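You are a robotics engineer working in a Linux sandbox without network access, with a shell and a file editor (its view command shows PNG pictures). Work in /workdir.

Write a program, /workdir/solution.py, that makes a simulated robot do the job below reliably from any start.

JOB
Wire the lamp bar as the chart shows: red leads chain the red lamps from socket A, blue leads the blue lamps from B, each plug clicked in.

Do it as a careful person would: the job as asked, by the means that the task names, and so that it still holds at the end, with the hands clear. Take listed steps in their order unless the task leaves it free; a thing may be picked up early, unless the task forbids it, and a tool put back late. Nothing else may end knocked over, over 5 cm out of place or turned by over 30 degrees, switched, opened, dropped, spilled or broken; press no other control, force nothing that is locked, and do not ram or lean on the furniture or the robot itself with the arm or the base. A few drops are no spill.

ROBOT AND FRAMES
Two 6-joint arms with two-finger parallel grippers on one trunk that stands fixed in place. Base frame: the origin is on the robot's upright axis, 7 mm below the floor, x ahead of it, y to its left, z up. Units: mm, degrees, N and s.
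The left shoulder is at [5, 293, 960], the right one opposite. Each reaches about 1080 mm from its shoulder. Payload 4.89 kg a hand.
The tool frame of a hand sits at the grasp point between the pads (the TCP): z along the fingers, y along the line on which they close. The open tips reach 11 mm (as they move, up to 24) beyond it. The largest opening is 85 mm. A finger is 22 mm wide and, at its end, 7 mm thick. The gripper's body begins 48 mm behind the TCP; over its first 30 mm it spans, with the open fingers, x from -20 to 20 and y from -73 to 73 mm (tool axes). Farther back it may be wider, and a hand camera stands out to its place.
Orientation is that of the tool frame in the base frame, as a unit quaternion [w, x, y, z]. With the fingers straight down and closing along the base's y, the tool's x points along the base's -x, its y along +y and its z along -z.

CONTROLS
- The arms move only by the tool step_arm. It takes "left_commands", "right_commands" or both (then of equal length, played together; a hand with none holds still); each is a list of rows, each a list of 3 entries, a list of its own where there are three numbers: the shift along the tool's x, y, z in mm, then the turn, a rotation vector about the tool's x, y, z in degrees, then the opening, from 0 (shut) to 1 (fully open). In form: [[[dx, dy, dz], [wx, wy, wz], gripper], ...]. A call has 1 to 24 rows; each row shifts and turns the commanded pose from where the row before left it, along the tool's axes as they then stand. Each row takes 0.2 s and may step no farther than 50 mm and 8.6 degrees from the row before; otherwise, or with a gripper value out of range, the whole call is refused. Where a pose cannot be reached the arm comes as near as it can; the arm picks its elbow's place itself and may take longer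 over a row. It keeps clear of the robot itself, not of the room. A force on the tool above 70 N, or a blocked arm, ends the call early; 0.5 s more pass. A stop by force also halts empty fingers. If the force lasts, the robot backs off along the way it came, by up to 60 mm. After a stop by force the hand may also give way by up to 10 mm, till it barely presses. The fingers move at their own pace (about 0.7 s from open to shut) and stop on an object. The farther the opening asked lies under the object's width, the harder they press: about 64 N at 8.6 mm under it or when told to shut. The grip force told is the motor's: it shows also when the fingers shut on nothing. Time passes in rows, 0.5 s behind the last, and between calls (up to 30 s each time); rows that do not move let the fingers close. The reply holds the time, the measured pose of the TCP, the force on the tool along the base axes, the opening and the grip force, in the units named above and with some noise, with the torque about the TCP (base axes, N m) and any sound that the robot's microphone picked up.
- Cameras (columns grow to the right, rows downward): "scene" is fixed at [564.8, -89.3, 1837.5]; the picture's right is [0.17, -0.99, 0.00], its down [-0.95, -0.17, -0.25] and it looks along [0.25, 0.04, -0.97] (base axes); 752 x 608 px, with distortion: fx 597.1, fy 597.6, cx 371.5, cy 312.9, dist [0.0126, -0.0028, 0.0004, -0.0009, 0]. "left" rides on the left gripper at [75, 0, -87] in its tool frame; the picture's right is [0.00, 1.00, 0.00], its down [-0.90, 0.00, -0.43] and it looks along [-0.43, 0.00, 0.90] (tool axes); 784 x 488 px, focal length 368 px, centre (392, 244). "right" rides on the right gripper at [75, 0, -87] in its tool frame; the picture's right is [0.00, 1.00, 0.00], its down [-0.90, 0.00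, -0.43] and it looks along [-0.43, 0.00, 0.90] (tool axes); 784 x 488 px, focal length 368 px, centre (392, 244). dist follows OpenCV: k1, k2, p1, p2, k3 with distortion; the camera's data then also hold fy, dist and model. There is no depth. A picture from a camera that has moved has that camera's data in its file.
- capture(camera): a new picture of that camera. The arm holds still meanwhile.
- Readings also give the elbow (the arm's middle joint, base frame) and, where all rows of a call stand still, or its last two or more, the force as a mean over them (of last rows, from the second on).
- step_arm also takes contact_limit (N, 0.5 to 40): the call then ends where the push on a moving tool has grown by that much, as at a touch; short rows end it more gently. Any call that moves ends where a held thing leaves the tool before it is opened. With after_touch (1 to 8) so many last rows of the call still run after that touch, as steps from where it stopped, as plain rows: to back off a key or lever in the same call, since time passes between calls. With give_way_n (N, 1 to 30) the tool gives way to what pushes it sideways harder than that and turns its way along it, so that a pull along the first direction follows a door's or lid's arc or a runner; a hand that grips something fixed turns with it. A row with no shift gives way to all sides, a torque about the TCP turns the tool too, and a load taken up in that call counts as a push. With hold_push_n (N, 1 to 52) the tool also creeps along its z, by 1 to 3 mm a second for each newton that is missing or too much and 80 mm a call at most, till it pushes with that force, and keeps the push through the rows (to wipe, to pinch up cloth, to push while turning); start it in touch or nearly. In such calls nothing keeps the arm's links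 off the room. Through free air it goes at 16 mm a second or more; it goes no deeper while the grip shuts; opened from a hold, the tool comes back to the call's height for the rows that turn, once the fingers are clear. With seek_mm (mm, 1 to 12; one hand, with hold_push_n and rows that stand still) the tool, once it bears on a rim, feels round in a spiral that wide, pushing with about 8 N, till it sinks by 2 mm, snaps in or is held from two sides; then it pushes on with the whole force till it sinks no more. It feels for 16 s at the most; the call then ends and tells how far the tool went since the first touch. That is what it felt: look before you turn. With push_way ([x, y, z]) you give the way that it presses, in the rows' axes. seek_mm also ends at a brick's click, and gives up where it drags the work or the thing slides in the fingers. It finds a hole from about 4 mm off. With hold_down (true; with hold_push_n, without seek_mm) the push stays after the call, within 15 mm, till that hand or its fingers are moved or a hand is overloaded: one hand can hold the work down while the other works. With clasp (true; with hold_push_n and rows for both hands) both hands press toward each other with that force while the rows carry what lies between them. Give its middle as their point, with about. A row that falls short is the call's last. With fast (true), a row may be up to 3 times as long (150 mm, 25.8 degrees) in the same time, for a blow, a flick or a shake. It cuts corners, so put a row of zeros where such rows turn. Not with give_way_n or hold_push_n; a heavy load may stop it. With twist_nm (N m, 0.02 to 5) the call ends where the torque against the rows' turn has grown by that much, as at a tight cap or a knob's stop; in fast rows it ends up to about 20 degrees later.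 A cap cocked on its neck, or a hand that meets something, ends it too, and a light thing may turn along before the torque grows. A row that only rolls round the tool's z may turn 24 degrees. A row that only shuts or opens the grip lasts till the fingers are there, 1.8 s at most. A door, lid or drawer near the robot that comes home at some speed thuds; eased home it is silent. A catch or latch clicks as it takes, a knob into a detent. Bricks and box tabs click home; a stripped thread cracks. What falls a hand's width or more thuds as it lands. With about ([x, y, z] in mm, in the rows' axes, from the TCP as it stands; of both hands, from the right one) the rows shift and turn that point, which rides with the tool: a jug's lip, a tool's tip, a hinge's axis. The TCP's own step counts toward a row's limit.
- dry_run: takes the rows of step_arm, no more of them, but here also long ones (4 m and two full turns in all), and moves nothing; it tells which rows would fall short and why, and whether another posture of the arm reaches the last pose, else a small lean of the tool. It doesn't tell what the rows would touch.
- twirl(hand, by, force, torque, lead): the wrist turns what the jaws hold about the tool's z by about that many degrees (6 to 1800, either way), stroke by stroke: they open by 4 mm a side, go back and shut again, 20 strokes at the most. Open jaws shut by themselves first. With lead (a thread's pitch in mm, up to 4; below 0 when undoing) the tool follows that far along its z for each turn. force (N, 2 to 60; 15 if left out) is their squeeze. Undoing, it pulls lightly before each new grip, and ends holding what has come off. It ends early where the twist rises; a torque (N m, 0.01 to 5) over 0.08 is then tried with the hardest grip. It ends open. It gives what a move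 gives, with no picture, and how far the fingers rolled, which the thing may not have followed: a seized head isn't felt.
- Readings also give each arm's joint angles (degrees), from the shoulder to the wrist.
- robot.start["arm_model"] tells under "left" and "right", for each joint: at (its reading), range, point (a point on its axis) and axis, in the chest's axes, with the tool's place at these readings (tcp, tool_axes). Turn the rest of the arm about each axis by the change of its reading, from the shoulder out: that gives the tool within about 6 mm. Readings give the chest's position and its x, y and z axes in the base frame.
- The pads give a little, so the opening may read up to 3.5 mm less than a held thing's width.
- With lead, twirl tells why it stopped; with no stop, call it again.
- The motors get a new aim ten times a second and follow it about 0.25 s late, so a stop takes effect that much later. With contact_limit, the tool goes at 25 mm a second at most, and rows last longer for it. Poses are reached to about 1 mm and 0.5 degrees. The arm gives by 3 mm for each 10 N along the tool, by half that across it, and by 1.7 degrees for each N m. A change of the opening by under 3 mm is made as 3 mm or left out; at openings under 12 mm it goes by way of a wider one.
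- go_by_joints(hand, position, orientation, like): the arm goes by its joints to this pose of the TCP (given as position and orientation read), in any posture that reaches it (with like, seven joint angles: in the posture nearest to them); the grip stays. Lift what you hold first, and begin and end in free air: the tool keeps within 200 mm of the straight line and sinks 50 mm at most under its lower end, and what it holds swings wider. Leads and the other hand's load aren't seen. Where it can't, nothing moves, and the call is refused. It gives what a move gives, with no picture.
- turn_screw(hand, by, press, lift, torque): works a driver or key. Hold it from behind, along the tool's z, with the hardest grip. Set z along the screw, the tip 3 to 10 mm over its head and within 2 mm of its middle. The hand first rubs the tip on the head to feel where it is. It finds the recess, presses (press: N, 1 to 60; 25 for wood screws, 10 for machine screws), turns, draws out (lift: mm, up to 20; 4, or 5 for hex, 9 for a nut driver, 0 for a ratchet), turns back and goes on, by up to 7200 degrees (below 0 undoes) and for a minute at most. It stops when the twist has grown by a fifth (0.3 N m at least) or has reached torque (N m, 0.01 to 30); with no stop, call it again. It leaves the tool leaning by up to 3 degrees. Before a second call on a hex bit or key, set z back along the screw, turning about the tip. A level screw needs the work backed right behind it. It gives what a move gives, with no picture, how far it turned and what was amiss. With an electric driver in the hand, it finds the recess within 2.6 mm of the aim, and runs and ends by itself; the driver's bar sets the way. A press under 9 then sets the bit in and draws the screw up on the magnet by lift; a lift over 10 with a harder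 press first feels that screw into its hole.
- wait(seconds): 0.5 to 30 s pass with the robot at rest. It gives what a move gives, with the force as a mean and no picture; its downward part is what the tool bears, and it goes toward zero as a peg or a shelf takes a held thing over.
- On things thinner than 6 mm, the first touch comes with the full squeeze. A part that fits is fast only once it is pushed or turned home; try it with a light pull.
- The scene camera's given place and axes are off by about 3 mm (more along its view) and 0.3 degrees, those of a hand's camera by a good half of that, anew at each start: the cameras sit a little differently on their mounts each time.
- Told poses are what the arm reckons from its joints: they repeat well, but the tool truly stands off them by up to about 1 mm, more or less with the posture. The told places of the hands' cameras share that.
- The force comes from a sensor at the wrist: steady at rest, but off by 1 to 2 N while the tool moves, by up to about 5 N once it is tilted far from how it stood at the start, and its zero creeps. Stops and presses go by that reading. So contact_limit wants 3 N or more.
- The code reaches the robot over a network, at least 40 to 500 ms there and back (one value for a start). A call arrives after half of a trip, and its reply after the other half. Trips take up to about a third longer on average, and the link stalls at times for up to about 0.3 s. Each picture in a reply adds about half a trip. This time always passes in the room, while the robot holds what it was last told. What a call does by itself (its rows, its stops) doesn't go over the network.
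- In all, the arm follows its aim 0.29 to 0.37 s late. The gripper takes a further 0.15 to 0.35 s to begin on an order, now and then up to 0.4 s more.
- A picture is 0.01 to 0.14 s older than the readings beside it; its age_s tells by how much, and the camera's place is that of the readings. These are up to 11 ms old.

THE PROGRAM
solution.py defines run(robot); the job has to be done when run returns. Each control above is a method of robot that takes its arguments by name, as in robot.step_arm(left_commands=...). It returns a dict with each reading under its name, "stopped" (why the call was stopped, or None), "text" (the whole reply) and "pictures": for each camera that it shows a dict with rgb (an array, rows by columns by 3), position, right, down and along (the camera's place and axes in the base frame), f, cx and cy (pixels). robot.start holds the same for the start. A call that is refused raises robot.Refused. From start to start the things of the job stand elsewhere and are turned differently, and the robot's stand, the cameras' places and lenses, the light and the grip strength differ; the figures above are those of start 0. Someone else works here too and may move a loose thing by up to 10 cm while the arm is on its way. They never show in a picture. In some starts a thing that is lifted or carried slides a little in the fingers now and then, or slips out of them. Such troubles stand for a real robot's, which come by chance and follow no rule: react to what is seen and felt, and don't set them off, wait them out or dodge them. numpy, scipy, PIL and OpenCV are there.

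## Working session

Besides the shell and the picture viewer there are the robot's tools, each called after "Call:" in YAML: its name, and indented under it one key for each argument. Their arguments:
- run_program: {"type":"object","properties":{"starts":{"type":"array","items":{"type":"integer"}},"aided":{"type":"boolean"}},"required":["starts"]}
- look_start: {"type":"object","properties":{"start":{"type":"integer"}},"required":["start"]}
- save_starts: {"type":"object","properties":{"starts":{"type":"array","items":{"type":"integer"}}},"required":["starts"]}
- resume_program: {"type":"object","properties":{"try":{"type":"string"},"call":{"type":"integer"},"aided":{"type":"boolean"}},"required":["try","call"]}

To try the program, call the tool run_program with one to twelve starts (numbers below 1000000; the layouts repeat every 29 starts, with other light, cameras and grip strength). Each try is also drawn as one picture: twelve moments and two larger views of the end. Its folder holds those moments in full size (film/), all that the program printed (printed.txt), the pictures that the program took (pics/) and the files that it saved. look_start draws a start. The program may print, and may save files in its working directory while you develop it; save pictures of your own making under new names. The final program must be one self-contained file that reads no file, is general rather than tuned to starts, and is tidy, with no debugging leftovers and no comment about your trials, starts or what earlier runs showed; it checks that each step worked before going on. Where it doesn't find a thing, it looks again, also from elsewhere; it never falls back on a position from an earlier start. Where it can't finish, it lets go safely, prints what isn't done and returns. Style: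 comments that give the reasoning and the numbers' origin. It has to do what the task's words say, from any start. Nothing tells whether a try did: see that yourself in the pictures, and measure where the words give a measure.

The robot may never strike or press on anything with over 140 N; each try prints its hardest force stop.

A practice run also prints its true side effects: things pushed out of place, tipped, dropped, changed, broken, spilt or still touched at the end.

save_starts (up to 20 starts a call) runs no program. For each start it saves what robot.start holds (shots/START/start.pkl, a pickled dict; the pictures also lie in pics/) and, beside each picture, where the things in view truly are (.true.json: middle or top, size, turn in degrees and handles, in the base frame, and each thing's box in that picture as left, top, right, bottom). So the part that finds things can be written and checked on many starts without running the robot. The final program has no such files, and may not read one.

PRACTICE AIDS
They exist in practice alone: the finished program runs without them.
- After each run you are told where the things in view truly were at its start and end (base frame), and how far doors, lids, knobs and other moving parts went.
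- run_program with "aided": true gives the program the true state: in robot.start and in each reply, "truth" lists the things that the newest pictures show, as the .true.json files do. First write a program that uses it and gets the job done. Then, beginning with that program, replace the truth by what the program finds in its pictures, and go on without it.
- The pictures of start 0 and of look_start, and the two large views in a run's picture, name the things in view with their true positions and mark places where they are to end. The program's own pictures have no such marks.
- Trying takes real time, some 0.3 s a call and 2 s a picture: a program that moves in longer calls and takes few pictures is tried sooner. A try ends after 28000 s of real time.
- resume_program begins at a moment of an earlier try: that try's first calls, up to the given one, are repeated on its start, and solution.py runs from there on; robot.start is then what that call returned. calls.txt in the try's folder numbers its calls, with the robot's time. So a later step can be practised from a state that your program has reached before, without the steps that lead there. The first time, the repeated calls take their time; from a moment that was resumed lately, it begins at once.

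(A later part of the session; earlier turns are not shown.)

```bash
cd /workdir && cat src/40_bar.py src/50_leads.py
```

```text
# ------------------------------------------------------------------ finding the bar

def round_blobs(view):
    """Round red or blue patches as rows of u, v, radius and colour number."""
    found = []
    for number, colour in enumerate(COLOURS):
        mask = cv2.morphologyEx(view.masks[colour].astype(np.uint8), cv2.MORPH_OPEN, np.ones((3, 3)))
        for outline in cv2.findContours(mask, cv2.RETR_EXTERNAL, cv2.CHAIN_APPROX_NONE)[0]:
            centre, radius = cv2.minEnclosingCircle(outline)
            if radius > 6 and cv2.contourArea(outline) > 0.55 * np.pi * radius ** 2:
                found.append([*centre, radius, number])
    return np.array(found).reshape(-1, 4)


def match_bulbs(bar, views, blobs):
    """The (view, bulb number, pixel) sightings that agree with this pose of the bar."""
    sightings = []
    for view, seen in zip(views, blobs):
        places, scales = view.project(bar.place(BULBS))
        for number, (uv, scale) in enumerate(zip(places, scales)):
            fits = ((seen[:, 3] == number % 2)
                    & (np.linalg.norm(seen[:, :2] - uv, axis=1) * scale < 20.0)
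                    & (abs(seen[:, 2] * scale / BULB_RADIUS - 1.1) < 0.3))
            sightings += [(view, number, blob[:2]) for blob in seen[fits][:1]]
    return sightings


def bar_from_bulbs(views):
    """Rough pose of the bar, or None. Any two bulbs of one picture fix a level row.

    The discs on the chart are too large for their spacing and disagree between views.
    """
    blobs = [round_blobs(view) for view in views]
    best, guess = [], None
    for view, seen in zip(views, blobs):
        for one, other in itertools.permutations(seen, 2):
            a, b = view.at_height([one[:2], other[:2]], view.camera.p[2] - 1.0) - view.camera.p
            if a[1] <= b[1]:
                continue  # the sockets face the robot, so the numbers rise to the right
            for i, j in itertools.combinations(range(6), 2):
                if (i % 2, j % 2) != (one[3], other[3]):
                    continue
                bulb = view.camera.p + a * (LAMP_Y[i] - LAMP_Y[j]) / np.linalg.norm(a - b)
                yaw = heading(a - b) - 90.0
                values = np.append(bulb - attitude(yaw) @ BULBS[i], yaw)
                sightings = match_bulbs(level_pose(values), views, blobs)
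                if len(sightings) > len(best):
                    best, guess = sightings, values
    # With fewer than five of the bulbs the row could be miscounted by two.
    if len({number for _, number, _ in best}) < 5 or len(best) < 8:
        return None

    def misses(values):
        bar = level_pose(values)
        return np.concatenate([view.project(bar.place(BULBS[n]))[0] - uv for view, n, uv in best])

    return level_pose(least_squares(misses, guess, loss="soft_l1").x)


def find_holes(view, bar):
    """Pixel places of the socket holes in a close picture, by socket name.

    The boxes' faces are redrawn head-on, where every hole is the same dark disc in a
    lighter ring. One shift for the whole row keeps the lettering from being taken.
    """
    step, reach = 0.5, 20.0
    ticks = np.arange(-reach, reach + step, step)
    across, up = np.meshgrid(ticks, ticks)
    sheet = np.stack([0 * up, across, up], axis=-1)
    radius = np.hypot(across, up)
    middle = np.ix_(abs(ticks) < 7, abs(ticks) < 7)
    disc = (radius < HOLE_RADIUS - 1.2)[middle].astype(np.uint8)
    ring = (abs(radius - HOLE_RADIUS - 2.5) < 0.5)[middle].astype(np.uint8)
    patches, scores = {}, {}
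    for name, socket in SOCKETS.items():
        points = bar.place(socket + sheet)
        uv, scale = view.project(points)
        if scale.mean() < 0.9:  # farther off, a hole is under 7 pixels wide
            patch = sample(view.bright, uv)
            around = cv2.erode(patch * view.sees(points), ring)
            patches[name] = patch
            scores[name] = np.clip((around - cv2.dilate(patch, disc)) / (around + 15), 0, 1)
    if not scores:
        return {}
    total = sum(cv2.dilate(score, disc) for score in scores.values()) * (radius < reach - 5)
    shift = sheet.reshape(-1, 3)[total.argmax()]
    holes = {}
    for name, score in scores.items():
        score = score * (np.linalg.norm(sheet - shift, axis=-1) < 5.0)
        if score.max() > 0.2:
            near = np.linalg.norm(sheet - sheet.reshape(-1, 3)[score.argmax()], axis=-1) < 5.0
            shades = patches[name][near]
            dark, light = np.percentile(shades, [10, 70])
            weights = np.clip((0.3 * dark + 0.7 * light - shades) / (0.4 * (light - dark)), 0, 1)
            centre = np.average(sheet[near], axis=0, weights=weights)
            holes[name] = view.project(bar.place(SOCKETS[name] + centre))[0]
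    return holes


def find_pad_edges(views, tool, opening):
    """Where the open pads' outlines show, as (point, outward pixel direction, pixel).

    They stand still in one hand's pictures, so the mean picture blurs only the ground.
    The tool pose belongs to the last view.
    """
    view = views[-1]
    mean = np.mean([v.bright for v in views], axis=0)
    tip = finger_boxes(opening)[0, 1, 2]
    offsets = np.arange(-20, 20, 0.25)
    edges = []
    for y in (-opening / 2, opening / 2):
        pad = view.project(tool.place([0, y, tip - 15]))[0]
        for ends in ([[-11, y, tip - 30], [-11, y, tip - 6]], [[-6, y, tip], [6, y, tip]]):
            line = tool.place(np.linspace(*ends, 21))
            uv = view.project(line)[0]
            out = unit((uv[-1] - uv[0])[::-1] * [1, -1])
            out *= np.sign(out @ (uv[10] - pad))
            profile = sample(mean, uv[:, None] + offsets[:, None] * out).mean(axis=0)
            rise = ndimage.gaussian_filter1d(profile, 3, order=1)
            # The pad's own faces also make steps; its outline is the outermost strong one.
            steps = (rise == ndimage.maximum_filter1d(rise, 17)) & (rise >= 0.6 * rise.max())
            if steps.any():
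                edges.append((line[10], out, uv[10] + offsets[steps][-1] * out))
    return edges


def fit_bar(rough, holes, edges):
    """The bar's pose, each camera's seat on its mount, and the holes' median miss (pixels).

    The near pad edges fix a camera's shift and the far holes its turn.
    """
    def unpack(values):
        seats = values[4:].reshape(2, 6)
        return level_pose(values), {h: Pose(s[:3], turn(s[3:])) for h, s in zip(HANDS, seats)}

    def misses(values):
        bar, mount = unpack(values)
        at_holes = [view.project(bar.place(SOCKETS[name]), view.told @ mount[hand])[0] - uv
                    for hand, view, name, uv in holes]
        at_edges = [out @ (view.project(point, view.told @ mount[hand])[0] - uv)
                    for hand, view, point, out, uv in edges]
        # The mounts are said to be off by about 1.7 mm and 0.17 degrees; that much
        # is weighed like the half pixel to which a hole is found.
        seats = 0.5 * values[4:] / np.tile(np.repeat([1.7, 0.17], 3), 2)
        return np.concatenate([soften(np.ravel(at_holes), 1.5), soften(np.array(at_edges), 1.5), seats])

    fit = least_squares(misses, np.concatenate([rough.p, [heading(rough.R[:, 0])], np.zeros(12)]))
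    return *unpack(fit.x), np.median(abs(fit.fun[:2 * len(holes)]))


def colour_cast(views, bar):
    """How a camera shows grey, judged by the pale green bench in front of the bar."""
    ground = bar.place(list(itertools.product(range(-180, -30, 10), range(-600, 0, 10), [0])))
    shades = []
    for view in views:
        u, v = view.project(ground[view.sees(ground)])[0].astype(int).T
        shades.append(view.rgb[v, u] + 1.0)
    shades = np.vstack(shades)
    return np.median(shades / shades[:, 1:2], axis=0) / BENCH_COLOUR


def find_rough_bar(rig):
    views = [View(picture) for picture in rig.robot.start["pictures"].values()]
    # Further looks draw the hands back and apart, which frees the scene camera's
    # sight too, and sweep their cameras over the room ahead.
    for yaw in (0, 40, -40):
        bar = bar_from_bulbs(views)
        if bar:
            return bar
        rig.travel({hand: [Pose(np.array([430.0, y, 1180.0]), hand_axes(yaw, 20))]
                    for hand, y in zip(HANDS, (220.0, -260.0))}, rest=1)
        views += [rig.capture(camera) for camera in ("scene", *HANDS)]
    bar = bar_from_bulbs(views)
    if not bar:
        raise Trouble("the lamp bar was not found")
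    return bar


def locate_bar(rig):
    """Set the rig's work frame on the bar and calibrate both hand cameras against it."""
    bar = find_rough_bar(rig)
    views = {hand: [] for hand in HANDS}
    # The first look is from high up, which is safe while the bar is only roughly known.
    for eyes in ([(-150, 0, 290), (-200, 110, 190), (-170, 0, 150), (-200, -110, 190)],
                 [(-220, -50, 220), (-190, 50, 160)]):
        rig.frame = bar
        for eye in eyes:
            rig.travel({hand: [rig.viewpoint(hand, eye + y * Y, SOCKETS["A"] + y * Y)]
                        for hand, y in zip(HANDS, (-100.0, -470.0))}, rest=1)
            for hand in HANDS:
                views[hand].append(rig.capture(hand))
        edges = [(hand, views[hand][-1], *edge) for hand in HANDS
                 for edge in find_pad_edges(views[hand], rig.measured(hand), rig.width(hand))]
        miss = np.inf
        for _ in range(2):  # the second pass finds the holes that the rough pose missed
            holes = []
            for hand in HANDS:
                for view in views[hand]:
                    view.camera = view.told @ rig.mount[hand]
                    holes += [(hand, view, *hole) for hole in find_holes(view, bar).items()]
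            if len(holes) >= 8:
                bar, rig.mount, miss = fit_bar(bar, holes, edges)
        if miss < 0.8 and all(sum(hole[0] == hand for hole in holes) >= 10 for hand in HANDS):
            rig.frame = bar
            rig.cast = {hand: colour_cast(views[hand], bar) for hand in HANDS}
            return
    raise Trouble("the sockets were not found")


# ------------------------------------------------------------------ finding the leads

@dataclass(eq=False)
class Plug:
    """A plug as seen: its pose (x toward the pin) and its cord, from the boot on."""
    colour: str
    pose: Pose
    flaw: float = 0.0
    cord: np.ndarray = None
    mate: "Plug" = field(default=None, repr=False)
    socket: str = None  # the one it sits in
    goal: str = None  # the one it belongs in


def body_edges():
    """Points on the axes of the body's twelve rounded edges, and the two faces at each."""
    core = BODY_HALF - EDGE_RADIUS
    points, faces = [], []
    for along, a, b, spots in ((X, Y, Z, (-0.9, -0.3, 0.3, 0.9)), (Y, Z, X, (-0.8, 0, 0.8)),
                               (Z, X, Y, (-0.8, 0.8))):
        for i, j, t in itertools.product((-1, 1), (-1, 1), spots):
            points.append((i * a + j * b + t * along) * core)
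            faces.append([i * a, j * b])
    return np.array(points), np.array(faces)


EDGE_POINTS, EDGE_FACES = body_edges()


def outline_misses(view, colour, guess):
    """A function that tells by how many mm a plug near the guess misses its outline."""
    sight = unit(guess.local(view.camera.p) - EDGE_POINTS)
    facing = np.einsum("nij,nj->ni", EDGE_FACES, sight)
    on_outline = facing[:, 0] * facing[:, 1] < 0
    # Sight lines that pass through the boot or the pin show no colour.
    free = np.ones(len(sight), bool)
    for along, radius in ((-16, 4.5), (-20, 3.7), (-24, 3), (17, 2.8), (22, 2.8)):
        to_part = along * X - EDGE_POINTS
        free &= ((np.linalg.norm(np.cross(to_part, sight), axis=1) > radius + EDGE_RADIUS)
                 | (np.sum(to_part * sight, axis=1) < 0))
    # The cord's colour begins at the boot's end, a good lever for the heading. A ball
    # of the cord's radius just fits it that far back, which depends on the slant.
    slant = np.arccos(-unit(guess.local(view.camera.p) - BOOT_END * X)[0])
    start = BOOT_END - CORD_RADIUS * np.tan(min(slant, 2.2) / 2)
    points = np.vstack([EDGE_POINTS[free], (start + 1.5) * X, (start - 2) * X])
    depth = np.append(np.full(free.sum(), EDGE_RADIUS), [CORD_RADIUS - 1.5, CORD_RADIUS])
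    on_outline = np.append(on_outline[free], [True, False])

    def misses(pose):
        surely, possibly = view.inside(colour, pose.place(points))
        # Too deep inside may only mean that a like-coloured thing lies behind.
        return (soften(np.minimum(possibly - depth, 0), 1.0)
                + 0.9 * np.tanh(np.maximum(surely - depth, 0) / 0.9) * on_outline)

    return misses


def fit_plug(views, colour, guess, slack):
    """Refine a plug's pose; also returns the mean miss in mm.

    slack is how far it may be from the guess: three shifts and three turns, in its axes.
    That much is weighed like the 0.3 mm to which an outline is found.
    """
    def moved(values):
        return guess @ Pose(values[:3], turn(values[3:]))

    def misses(values):
        pose = moved(values)
        return np.concatenate([outline(pose) for outline in outlines] + [0.3 * values / slack])

    # Gauss-Newton with slopes over half a mm or two degrees, well above the pixel grain.
    probes = np.diag([0.5, 0.5, 0.5, 2.0, 2.0, 2.0])
    values = np.zeros(6)
    for _ in range(8):
        outlines = [outline_misses(view, colour, moved(values)) for view in views]
        now = misses(values)
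        slopes = np.column_stack([(misses(values + d / 2) - misses(values - d / 2)) / d.sum()
                                  for d in probes])
        step = np.linalg.lstsq(slopes, -now, rcond=None)[0]
        step = min((step * share for share in (0, 0.5, 1, 2)),
                   key=lambda trial: np.sum(misses(values + trial) ** 2))
        values += step
        if np.all(abs(step) < 0.2 * np.diag(probes)):
            break
    return moved(values), np.mean(abs(misses(values)[:-6]))


def colour_gap(views, colour, points, radius):
    """How badly balls of that radius and colour disagree with the views (0: not at all)."""
    total, weight = 0.0, 0.0
    for view in views:
        surely, possibly = view.inside(colour, points)
        total = (total + np.clip(radius - possibly, 0, 4) ** 2
                 + 0.15 * np.clip(radius - surely, 0, 4) * view.sees(points))
        weight = weight + np.clip(surely + 1, 0, 1)
    # A place counts as coloured only where at least two views show it so.
    return total / np.maximum(weight, 2) + 1.5 * np.maximum(2 - weight, 0)


def thick_spots(views, colour):
    """Places in space where that colour is too thick to be a cord."""
    heights = np.arange(-150.0, 75.0, 2.0)[:, None, None]
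    spots = []
    for view in views:
        depth = view.distance(colour)
        peaks = (depth > 2.5) & (depth == cv2.dilate(depth, np.ones((7, 7))))
        uv = np.argwhere(peaks)[:, ::-1]
        uv = uv[view.inside(colour, view.at_height(uv, 7.0))[0] > 4.2]
        lines = view.at_height(uv, heights)
        gaps = colour_gap(views, colour, lines, 6.5) + 0.002 * abs(lines[..., 2] - 7)
        best = gaps.argmin(axis=0), np.arange(len(uv))
        spots += [(gap, p) for gap, p in zip(gaps[best], lines[best]) if gap < 4 and p[0] < 0]
    kept = []
    for _, p in sorted(spots, key=lambda spot: spot[0]):
        if all(np.linalg.norm(p - other) > 10 for other in kept):
            kept.append(p)
    return kept


def tail_flaw(views, colour, centres, axes):
    """How unlike a plug's rear end it looks there: a dark boot, then a cord."""
    boots = centres - 21 * axes
    shades = [np.where(view.sees(boots), sample(view.bright, view.project(boots)[0])
                       / view.plastic_brightness(colour), 1.0) for view in views]
    # The body hides the boot from some sides, so the two darkest views decide.
    shade = np.sort(shades, axis=0)[:2].mean(axis=0)
    cord = colour_gap(views, colour, centres - 30 * axes, 1.0)
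    return 8 * np.clip(shade - 0.45, 0, 0.5) + 0.3 * np.minimum(cord, 10)


def settled(pose):
    """The pose without its roll, which the jaws undo; exactly flat if it is nearly so."""
    yaw, pitch = heading(pose.R[:, 0]), slope(pose.R[:, 0])
    if abs(pitch) < 4 and abs(pose.p[2] - BODY_HALF[2]) < 2:
        return Pose(np.append(pose.p[:2], BODY_HALF[2]), attitude(yaw))
    return Pose(pose.p, attitude(yaw, pitch))


def socket_of(pose):
    """The socket that the pin of a plug so placed is in, if any."""
    tip = pose.place(PIN_END * X)
    for name, socket in SOCKETS.items():
        if tip[0] > 1.5 and np.linalg.norm((tip - socket)[1:]) < 6:
            return name
    return None


def find_plugs(views, colour):
    """The plugs of one colour, best first, and all its thick spots."""
    angles = list(itertools.product(range(0, 360, 12), (0, -25, 25, -50, 50, -75)))
    attitudes = np.array([attitude(*pair) for pair in angles])
    axes = attitudes[:, :, 0]
    spots = thick_spots(views, colour)
    candidates = []
    for spot in spots:
        if any(plug.flaw < 1 and np.all(abs(plug.pose.local(spot)) < BODY_HALF) for plug in candidates):
            continue
        seeing = sorted((view for view in views if view.sees(spot)),
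                        key=lambda view: np.linalg.norm(view.camera.p - spot))[:5]
        if len(seeing) < 2:
            continue
        centres = spot + np.arange(-9, 10, 3.0)[:, None, None] * axes
        flaws = (tail_flaw(seeing, colour, centres, axes) + 0.5 * abs(axes[:, 2])
                 + sum(0.3 * colour_gap(seeing, colour, centres + s * axes, 6.0) for s in (-8, 9)))
        shift, way = np.unravel_index(flaws.argmin(), flaws.shape)
        if flaws[shift, way] < 6:
            guess = Pose(centres[shift, way], attitudes[way])
            pose, miss = fit_plug(seeing, colour, guess, (6, 6, 6, 6, 8, 15))
            flaw = 3 * miss + 0.5 * tail_flaw(seeing, colour, pose.p, pose.R[:, 0])
            candidates.append(Plug(colour, settled(pose), flaw, socket=socket_of(pose)))
    plugs = []
    spine = np.linspace(-9, 9, 7)[:, None] * X
    for plug in sorted(candidates, key=lambda plug: plug.flaw):
        apart = all(nearest(plug.pose.place(spine), other.pose.place(spine)) > 9 for other in plugs)
        if plug.flaw < 3.5 and apart:
            plugs.append(plug)
    return plugs[:8], spots


def nearest(points, others):
    return np.linalg.norm(points[:, None] - others, axis=-1).min()


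def trace_cord(views, plug, others):
    """Follow a cord from its boot by a beam search through space.

    Returns {plug reached: (cost, path)} and the best path as far as it is well seen.
    """
    step, beam = 6.0, 160
    # Bends per step, sideways and up: 28 degrees in 6 mm is a radius of 12 mm.
    bends = np.radians(list(itertools.product((0, -6, 6, -15, 15, -28, 28), (0, -10, 10)))
                       + [(0, -24), (0, 24)])
    paths = plug.pose.place(BOOT_END * X)[None, None]
    ways, costs = -plug.pose.R[None, :, 0], np.zeros(1)
    reached, seen = {}, paths[0]
    for count in range(1, int(1.2 * CORD_LENGTH / step)):
        side = unit(np.cross(Z, ways) + 1e-6 * Y)
        ways = unit(ways[:, None] + np.tan(bends[:, :1]) * side[:, None]
                    + np.tan(bends[:, 1:]) * np.cross(ways, side)[:, None])
        ends = paths[:, None, -1] + step * ways
        gaps = np.minimum(colour_gap(views, plug.colour, ends, 0.75 * CORD_RADIUS), 10)
        totals = (costs[:, None] + gaps + 4 * np.sum(bends ** 2, axis=1)).ravel()
        ends, ways = ends.reshape(-1, 3), ways.reshape(-1, 3)
        # One path for each small cell of place and heading, so that at a crossing both
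        # branches stay in the beam and the cord's length decides between them.
        order = np.argsort(totals)
        cells = np.round(np.hstack([ends / [2.0, 2.0, 3.0], ways * 5]))[order] @ 61.0 ** np.arange(6)
        keep = order[np.sort(np.unique(cells, return_index=True)[1])][:beam]
        paths = np.concatenate([paths[keep // len(bends)], ends[keep, None]], axis=1)
        if totals[keep[0]] < min(costs[0] + 2.5, 5 + 1.5 * count) and count * step < CORD_LENGTH:
            seen = paths[0]
        ways, costs = ways[keep], totals[keep]
        for other in others:
            boot = other.pose.place(BOOT_END * X)
            rest = np.linalg.norm(boot - paths[:, -1], axis=1)
            aside = np.linalg.norm(other.pose.local(paths[:, -1])[:, 1:] * [1, 0.5], axis=1)
            total = (costs + 0.3 * aside ** 2 + 10 * (1 - ways @ other.pose.R[:, 0])
                     + ((count * step + rest - CORD_LENGTH) / 7) ** 2 + 1e3 * (rest > 11))
            if total.min() < reached.get(other, [150])[0]:
                reached[other] = total.min(), np.vstack([paths[total.argmin()], boot])
    return reached, seen


def best_pairing(plugs, links):
    """The cheapest (cost, pairs) over the links; a plug left single costs more than any link."""
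    if len(plugs) < 2:
        return 80.0 * len(plugs), []
    first, rest = plugs[0], plugs[1:]
    cost, pairs = best_pairing(rest, links)
    options = [(cost + 80.0, pairs)]
    for other in rest:
        if (first, other) in links:
            cost, pairs = best_pairing([plug for plug in rest if plug is not other], links)
            options.append((cost + links[first, other][0], pairs + [(first, other)]))
    return min(options, key=lambda option: option[0])


def find_leads(views, colour):
    """The plugs of one colour with their cords and mates, and other things of that colour."""
    plugs, spots = find_plugs(views, colour)
    links = {}
    for plug in plugs:
        reached, plug.cord = trace_cord(views, plug, [other for other in plugs if other is not plug])
        for other, (cost, path) in reached.items():
            # Real plugs have flaws below 1.2; corners of other things come near 2.5.
            cost += 50 * sum(max(end.flaw - 1.2, 0) for end in (plug, other))
            if cost < links.get((plug, other), [np.inf])[0]:
                links[plug, other], links[other, plug] = (cost, path), (cost, path[::-1])
    for a, b in best_pairing(plugs, links)[1]:
        a.mate, a.cord, b.mate, b.cord = b, links[a, b][1], a, links[b, a][1]
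        a.link = b.link = links[a, b][0]  #DBG
    for a in plugs: a.alt = min([c[0] for (p, q), c in links.items() if p is a and q is not a.mate] + [999])  #DBG
    plugs = [plug for plug in plugs if plug.mate or (plug.flaw < 1.6 and len(plug.cord) > 5)]
    return plugs, [p for p in spots if all(np.linalg.norm(p - plug.pose.p) > 25 for plug in plugs)]


# Camera places for a survey, as x, y from the middle of a hand's half of the bench, z,
# and the x that it looks at. The first round covers the bench; the others add sight
# lines from low in front (past the bench's edge), from steep above and from wide.
SURVEY_MIDDLE = {"left": -50.0, "right": -520.0}
SURVEY_ROUNDS = [[(-150, -120, 340, -45), (-330, -40, 330, -90), (-230, 40, 360, -160),
                  (-150, 120, 340, -45)],
                 [(-400, 90, 270, -190), (-120, 0, 290, -30), (-400, -110, 270, -190)],
                 [(-260, -170, 400, -150), (-260, 190, 400, -150)]]


@dataclass
class Scene:
    plugs: list
    strays: list

    @property
    def leads(self):
        return [(a, b) for a, b in itertools.combinations(self.plugs, 2) if a.mate is b]

    @property
    def complete(self):
        return all(sum(a.colour == colour for a, _ in self.leads) == len(CHART[colour])
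                   for colour in COLOURS)


def read_scene(views):
    red, blue = (find_leads(views, colour) for colour in COLOURS)
    return Scene(red[0] + blue[0], red[1] + blue[1])


def survey(rig):
    """Look over the bench, from more places if need be, till all six leads are traced."""
    rig.opening = dict.fromkeys(HANDS, OPEN)
    views, scenes = [], []
    for stations in SURVEY_ROUNDS:
        for x, y, z, ahead in stations:
            rig.travel({hand: [rig.viewpoint(hand, (x, y + middle, z), (ahead, y + middle, 0))]
                        for hand, middle in SURVEY_MIDDLE.items()}, rest=1)
            views += [rig.look(hand) for hand in HANDS]
        scenes.append(read_scene(views))
        if scenes[-1].complete:
            return scenes[-1]
    return max(scenes, key=lambda scene: len(scene.leads))
```

```bash
cd /workdir && cat src/60_plan.py
```

```text
# ------------------------------------------------------------------ room for the hand

MAX_STRETCH = 0.975  # leaves the elbow bent by 25 degrees
STANDOFF = 4.0  # between pin and box before the push: more than all errors together
HOVER = 55.0  # fingertips above a grip for the last look: clears seated plugs and cords
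SLIDE_LIFT = 7.0  # fingertips pass over cords that lie on the bench
# The bench reaches well beyond the bar's ends and over 220 mm in front of it.
LAY_LOW, LAY_HIGH = np.array([-175.0, -680.0]), np.array([-45.0, 10.0])


def balls(points, radius):
    points = np.reshape(points, (-1, 3))
    return np.column_stack([points, np.broadcast_to(radius, len(points))])


def bar_balls():
    """The bar's near side as balls: base board, faces, tops, lamp holders and bulbs."""
    section = ([(-6, z) for z in (2, 7, 12)] + [(0, z) for z in range(17, 65, 5)]
               + [(x, 62) for x in range(8, 90, 10)])
    shell = [(x, y, z) for y in np.arange(-655, 36, 5.0) for x, z in section]
    return np.vstack([balls(shell, 0.0)] + [balls(BULBS - drop * Z, BULB_RADIUS + 2)
                                            for drop in (-3, 20, 45)])


def plug_balls(pose):
    ends = pose.place(np.outer([-22, -18, 18, 22], X))
    return np.vstack([balls(pose.place(EDGE_POINTS), EDGE_RADIUS), balls(ends, [3, 4, 2.8, 2.8])])


def cord_balls(cord):
    return balls(np.vstack([cord, (cord[1:] + cord[:-1]) / 2]), CORD_RADIUS)


BAR_BALLS = bar_balls()


def box_gap(boxes, tool, things):
    """The least distance between boxes that ride on the tool and a set of balls."""
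    local = tool.local(things[:, :3])
    near = np.all((local > boxes[:, 0].min(axis=0) - 35) & (local < boxes[:, 1].max(axis=0) + 35), axis=1)
    beyond = np.maximum(boxes[:, 0] - local[near, None], local[near, None] - boxes[:, 1])
    gaps = np.linalg.norm(np.maximum(beyond, 0), axis=2) + np.minimum(beyond.max(axis=2), 0)
    return np.min(gaps - things[near, 3:], initial=10.0)


class Surroundings:
    """What lies about one plug. Its own body and its first cord points are left out."""

    def __init__(self, scene, plug, own_cord=slice(0, 4), own_body=False):
        bodies = [plug_balls(other.pose) for other in scene.plugs if other is not plug or own_body]
        self.things = np.vstack(bodies + [balls(scene.strays, 14.0)])
        self.solids = np.vstack([self.things, BAR_BALLS])
        others = [other for other in scene.plugs if other not in (plug, plug.mate)]
        self.other_cords = np.vstack([balls([], 0)] + [cord_balls(other.cord) for other in others])
        self.cords = np.vstack([self.other_cords, cord_balls(plug.cord[:own_cord.start]),
                                cord_balls(plug.cord[own_cord.stop:])])

    def spare(self, tool, opening, mind_cords=True):
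        """Room (mm) that the hand has beyond its safety margins; below zero it can't go there.

        Cords only matter under and between the pads: the rest of the hand bends them aside.
        """
        fingers = finger_boxes(opening)
        jaws = np.array([[[-11, -opening / 2, -48], [11, opening / 2, fingers[0, 1, 2]]]])
        camera_height = tool.place([[97, 0, -81], [97, 0, -125]])[:, 2].min()
        room = min(box_gap(np.vstack([fingers, jaws]), tool, self.solids) - 1.2,
                   box_gap(HAND_BOXES, tool, self.solids) - 4.0, camera_height - 10.0)
        if mind_cords and room > 0:
            room = min(room, box_gap(np.vstack([fingers[:4], jaws]), tool, self.cords) - 0.7)
        return room

    def open_ground(self, places):
        """Distance, seen from above, from each place to the nearest other plug or cord."""
        things = np.vstack([self.things, self.other_cords, balls([1e3, 0, 0], 0)])
        return cKDTree(things[:, :2]).query(places[..., :2])[0]


def hands_for(rig, poses):
    """The hands that reach all these poses, the less stretched one first."""
    # Neither works at the other's end of the bench, where that could not make way.
    sides = {"left": min(pose.p[1] for pose in poses) > -500,
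             "right": max(pose.p[1] for pose in poses) < -110}
    stretch = {hand: max(rig.stretch(hand, pose) for pose in poses) for hand in HANDS if sides[hand]}
    return sorted((hand for hand in stretch if stretch[hand] < MAX_STRETCH), key=stretch.get)


@dataclass
class Grip:
    """A way to take hold: the tool's pose in the held part's frame, and the opening before."""
    hand: str
    tool: Pose
    opening: float


def astride(lean, along, aside, depth, yaw=0.0):
    """The tool astride a part's x axis, the pads' lowest corners depth below that axis."""
    axes = hand_axes(yaw, lean)
    tilt = np.radians(lean)
    reach = 24.0 - (depth - 11.0 * abs(np.sin(tilt))) / np.cos(tilt)
    return Pose(np.array([along, aside, 0.0]) - reach * axes[:, 2], axes)


def before_socket(name):
    return Pose(SOCKETS[name] - (PIN_END + STANDOFF) * X, np.eye(3))


def plug_grip(rig, plug, around):
    """The best grip from which the plug can go into its socket, or None.

    Leaning back 10 degrees keeps the hand's block off the bulbs, and more adds reach.
    The tips go to 1.2 mm above the bench, so that the pads cover the body's sides.
    """
    if plug.pose.p[2] < 3 or abs(heading(plug.pose.R[:, 0])) > 140 or abs(slope(plug.pose.R[:, 0])) > 50:
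        return None
    options = []
    for lean in (10, 17, 24):
        tool = astride(lean, -2, 0, 5.8)
        for hand in hands_for(rig, [plug.pose @ tool, before_socket(plug.goal).shifted(15 * X) @ tool])[:1]:
            for along, (opening, aside), depth in itertools.product(
                    (-2, 1, -5, -8), ((24, 0), (19, 0), (22, 2), (22, -2), (32, 0)), (5.8, 4.3)):
                cost = 0.25 * (lean - 10) + 0.3 * abs(along + 2) + 0.2 * abs(opening - 24)
                options.append((cost + 0.5 * abs(aside) + 5.8 - depth,
                                Grip(hand, astride(lean, along, aside, depth), opening)))
    best, best_cost = None, np.inf
    for cost, grip in sorted(options, key=lambda option: option[0]):
        if cost >= best_cost:
            break
        room = around.spare(plug.pose @ grip.tool, grip.opening)
        if room > 0 and cost + max(3 - room, 0) < best_cost:
            best, best_cost = grip, cost + max(3 - room, 0)
    return best


def carry_route(rig, start, goal, grip, around):
    """Plug poses that lead to the goal: as low as what lies between allows, or None.

    Low, because a plug that slips then falls only a little and its mate stays lying.
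    """
    lying = np.vstack([around.things, around.other_cords])
    for back, extra in itertools.product((0, 15, 35, 60), (0, 15)):
        corners = [start, start.shifted(-back * X), goal.shifted(-(back + 8) * X)]
        line = np.vstack([np.linspace(a.p, b.p, 25) for a, b in zip(corners, corners[1:])])
        passed = lying[cKDTree(line[:, :2]).query(lying[:, :2])[0] < 24]
        height = np.max(passed[:, 2] + passed[:, 3] + BODY_HALF[2] + 5, initial=SOCKET_Z) + extra
        route = [pose.shifted((height - pose.p[2]) * Z) for pose in corners] + [goal]
        poses = [pose for a, b in zip(route, route[1:]) for pose in a.steps_to(b, 10, 8)]
        if all(around.spare(pose @ grip.tool, 2 * BODY_HALF[1], mind_cords=False) > 0
               and pose.place(PIN_END * X)[0] < -3
               and rig.stretch(grip.hand, pose @ grip.tool) < MAX_STRETCH + 0.01 for pose in poses):
            return route
    return None


# ------------------------------------------------------------------ what goes where, and when

def winding(cord):
    """How far a cord turns anticlockwise along its way, seen from above."""
    return wrap(np.diff(heading(np.diff(cord, axis=0)))).sum()


def assign_goals(scene):
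    """Give each traced lead a line of the chart and each of its plugs a socket."""
    def cost(left, right, line):
        # From a U's left plug the cord turns anticlockwise; the other way it would kink.
        total = 150.0 * (winding(left.cord) < -60)
        for plug, name in zip((left, right), line):
            total += np.linalg.norm(plug.pose.p - SOCKETS[name]) ** 2 / 200
            total += 1e4 * (plug.socket not in (None, name))
        return total

    for colour, lines in CHART.items():
        leads = [lead for lead in scene.leads if lead[0].colour == colour][:len(lines)]
        plans = [[min((*lead, line), (*lead[::-1], line), key=lambda choice: cost(*choice))
                  for lead, line in zip(leads, order)] for order in itertools.permutations(lines)]
        for left, right, line in min(plans, key=lambda plan: sum(cost(*choice) for choice in plan)):
            left.goal, right.goal = line


def forecast(lead, seated):
    """Roughly where a lead will lie with these plugs seated: plug places and its whole line."""
    poses = [plug.pose for plug in lead]
    cord = lead[0].cord
    if any(flag and plug.socket != plug.goal for plug, flag in zip(lead, seated)):
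        for k, plug in enumerate(lead):
            home, other = SOCKETS[plug.goal], SOCKETS[plug.mate.goal]
            place = home - BODY_HALF[0] * X
            if not seated[k]:
                # The cord's spring spreads the U to about 70 mm and drags the free plug on.
                side = np.sign(home[1] - other[1])
                spread = np.clip(side * (plug.pose.p[1] - other[1]), 70, 170)
                ahead = min(plug.pose.p[0] - 0.3 * plug.mate.pose.p[0], -32)
                place = np.array([ahead, other[1] + side * spread, BODY_HALF[2]])
            poses[k] = Pose(place, np.eye(3))
        a, b = (pose.place(BOOT_END * X) for pose in poses)
        t = np.linspace(0, np.pi, 45)[:, None]
        arcs = [a + (b - a) * (1 - np.cos(t)) / 2 - bulge * np.sin(t) * X for bulge in range(40, 140, 5)]
        cord = min(arcs, key=lambda arc: abs(np.linalg.norm(np.diff(arc, axis=0), axis=1).sum() - CORD_LENGTH))
    bodies = [plug_balls(pose)[:, :3] for pose in poses]
    return [pose.p[:2] for pose in poses], np.vstack([cord] + bodies)[:, :2]


def order_of_work(scene):
    """The loose plugs, the best one to seat next first.

    A seated lead arches over the bench and may come to lie on plugs that are still loose.
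    All orders are weighed by how often a plug would be covered when its turn comes.
    """
    leads = [lead for lead in scene.leads if lead[0].goal]
    stages = list(itertools.product((False, True), repeat=2))
    shapes = [{stage: forecast(lead, stage) for stage in stages} for lead in leads]

    @functools.cache
    def hindrance(n, stage, end, m, other_stage):
        place, line = shapes[n][stage][0][end], shapes[m][other_stage][1]
        covered = np.clip((34 - nearest(place[None], line)) / 14, 0, 1)
        way = np.linspace(place, SOCKETS[leads[n][end].goal][:2], 20)
        # Carried out over a seated loop, a cord that runs under it would hook round it.
        return covered + 0.3 * (any(other_stage) and nearest(way, line) < 6)

    def step_cost(state, n, end):
        after = list(state)
        after[n] = (True, state[n][1]) if end == 0 else (state[n][0], True)
        return rest_cost(tuple(after)) + sum(hindrance(n, state[n], end, m, stage)
                                             for m, stage in enumerate(state) if m != n)

    def open_ends(state):
        return [(n, end) for n, stage in enumerate(state) for end in (0, 1) if not stage[end]]

    @functools.cache
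    def rest_cost(state):
        return min((step_cost(state, *move) for move in open_ends(state)), default=0.0)

    now = tuple(tuple(plug.socket == plug.goal for plug in lead) for lead in leads)
    costs = {}
    for n, end in open_ends(now):
        plug = leads[n][end]
        # Other things equal: finish a lead once begun, and spread a U rather than fold it,
        # so that the free plug is not pushed toward the bench's ends.
        outward = np.sign(SOCKET_Y[plug.goal] - SOCKET_Y[plug.mate.goal])
        folds = np.clip(1 - outward * (SOCKET_Y[plug.goal] - plug.mate.pose.p[1]) / 80, 0, 2)
        costs[plug] = step_cost(now, n, end) + (0.1 + 0.4 * folds) * (not any(now[n]))
    return sorted(costs, key=costs.get)


# ------------------------------------------------------------------ drawing a plug clear

@dataclass
class Shift:
    """Take a lead by a part of that thickness and slide it: the tool's pose before and after."""
    hand: str
    opening: float
    thickness: float
    start: Pose
    end: Pose


def holds_on_lead(rig, scene, plug):
    """Free places to take a lead near one plug: (cord index or None for the body, Shift)."""
    parts = [(None, plug.pose)] if plug.pose.p[2] > 3 and abs(slope(plug.pose.R[:, 0])) < 30 else []
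    for index in (*range(2, 8), *range(9, 34, 3)):
        if index + 2 < len(plug.cord) and plug.cord[index, 2] > -1:
            way = plug.cord[index - 2] - plug.cord[index + 2]
            if abs(slope(way)) < 45:
                parts.append((index, Pose(plug.cord[index], attitude(heading(way)))))
    for index, part in parts:
        if index is None:
            around, opening, thickness = Surroundings(scene, plug), 21.0, 2 * BODY_HALF[1]
        else:
            around = Surroundings(scene, plug, slice(max(index - 4, 0), index + 5), own_body=index > 2)
            opening, thickness = 13.0, 2 * CORD_RADIUS
        depth = min(part.p[2] - 1.0, 8.0)
        for yaw in (0, 180):
            for lean in (0, 9):
                tool = part @ astride(lean, 0, 0, depth, yaw)
                hands = hands_for(rig, [tool])
                if hands and abs(heading(-tool.R[:, 0])) < 125 and around.spare(tool, opening) > 0:
                    yield index, Shift(hands[0], opening, thickness, tool, tool)
                    break


def trailed(chain, pulls):
    """Where a chain of points ends up when its first is pulled by each of the pulls."""
    links = np.linalg.norm(np.diff(chain, axis=0), axis=1)
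    points = np.tile(chain[:, None, :2], (1, len(pulls), 1))
    for k, link in enumerate(links):  # what hangs or arches is first laid out flat
        way = chain[k + 1] - chain[k] if chain[k + 1, 2] > -2 else chain[k + 1] - chain[0]
        points[k + 1] = points[k] + link * unit(way[:2])
    for _ in range(20):
        points[0] += pulls[:, :2] / 20
        for k, link in enumerate(links):
            gap = points[k + 1] - points[k]
            points[k + 1] = points[k] + unit(gap) * np.minimum(np.linalg.norm(gap, axis=1), link)[:, None]
    return points


def plan_shift(rig, scene, plug, chance):
    """A slide that brings a plug onto open ground, pointing at the bar; or None.

    Held by its body or just behind the boot, a plug moves with the hand; held farther
    along the cord it trails behind. chance varies the choice from one try to the next.
    """
    moves = np.array(list(itertools.product(range(0, 360, 20), (20, 35, 55, 80, 110, 140),
                                            (0, -35, 35, -70, 70, -110, 110))), float)
    bearing, length, spin = moves.T
    pulls = length[:, None] * np.column_stack([np.cos(np.radians(bearing)), np.sin(np.radians(bearing)), 0 * spin])
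    around = Surroundings(scene, plug, slice(0, len(plug.cord)))
    home = SOCKETS[plug.goal] if plug.goal else plug.pose.p

    def badness(places, yaws):
        # Lying across, a plug needs more distance from the boxes for the hand's width.
        near_side = places + np.outer(25 * abs(np.sin(np.radians(yaws))), [1, 0])
        return (np.maximum(36 - around.open_ground(places), 0) + 0.25 * np.maximum(abs(wrap(yaws)) - 50, 0)
                + np.maximum(np.maximum(LAY_LOW - places, near_side - LAY_HIGH), 0).sum(axis=1)
                + 0.02 * abs(places[:, 1] - home[1]))

    options = []
    for index, hold in holds_on_lead(rig, scene, plug):
        pivot = plug.pose.p if index is None else plug.cord[index]
        arms = np.array([attitude(angle) @ (plug.pose.p - pivot) for angle in spin])
        cost = badness((pivot + pulls + arms)[:, :2], heading(plug.pose.R[:, 0]) + spin)
        if index is not None:
            chain = trailed(np.vstack([plug.cord[index::-1], plug.pose.p]), pulls)
            limp = 1.0 if plug.pose.p[2] < 0 else np.clip((index - 1) / 8, 0, 1)
            cost = ((1 - limp) * cost + limp * badness(chain[-1], heading(chain[-1] - chain[-2]))
                    + 2 + 0.15 * index)
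        # The rest of the cord has to stay slack, so that the other plug is left alone.
        slack = 6.0 * (len(plug.cord) - (index or 0)) - np.linalg.norm(pivot + pulls - plug.cord[-1], axis=1)
        cost += 0.04 * length + 0.03 * abs(spin) + chance.uniform(0, 2, len(cost)) + chance.uniform(0, 2)
        cost += 0.3 * np.maximum(LAY_LOW[0] - 30 - (pivot + pulls)[:, 0], 0)
        options += [(cost[k], hold, pivot, k) for k in np.flatnonzero(slack > 25)]
    for _, hold, pivot, k in sorted(options, key=lambda option: option[0])[:1500]:
        end = Pose(pivot + pulls[k], attitude(spin[k])) @ hold.start.shifted(-pivot)
        poses = [pose.shifted(SLIDE_LIFT * Z) for pose in hold.start.steps_to(end, 10, 10)]
        if (abs(heading(-hold.start.R[:, 0]) + spin[k]) < 125 and hold.hand in hands_for(rig, [end])
                and all(around.spare(pose, hold.thickness) > 0 for pose in poses[::-1])):
            print_dbg("shift", round(_, 1), pivot.round(), moves[k])  #DBG
            return Shift(hold.hand, hold.opening, hold.thickness, hold.start, end)
    return None
```

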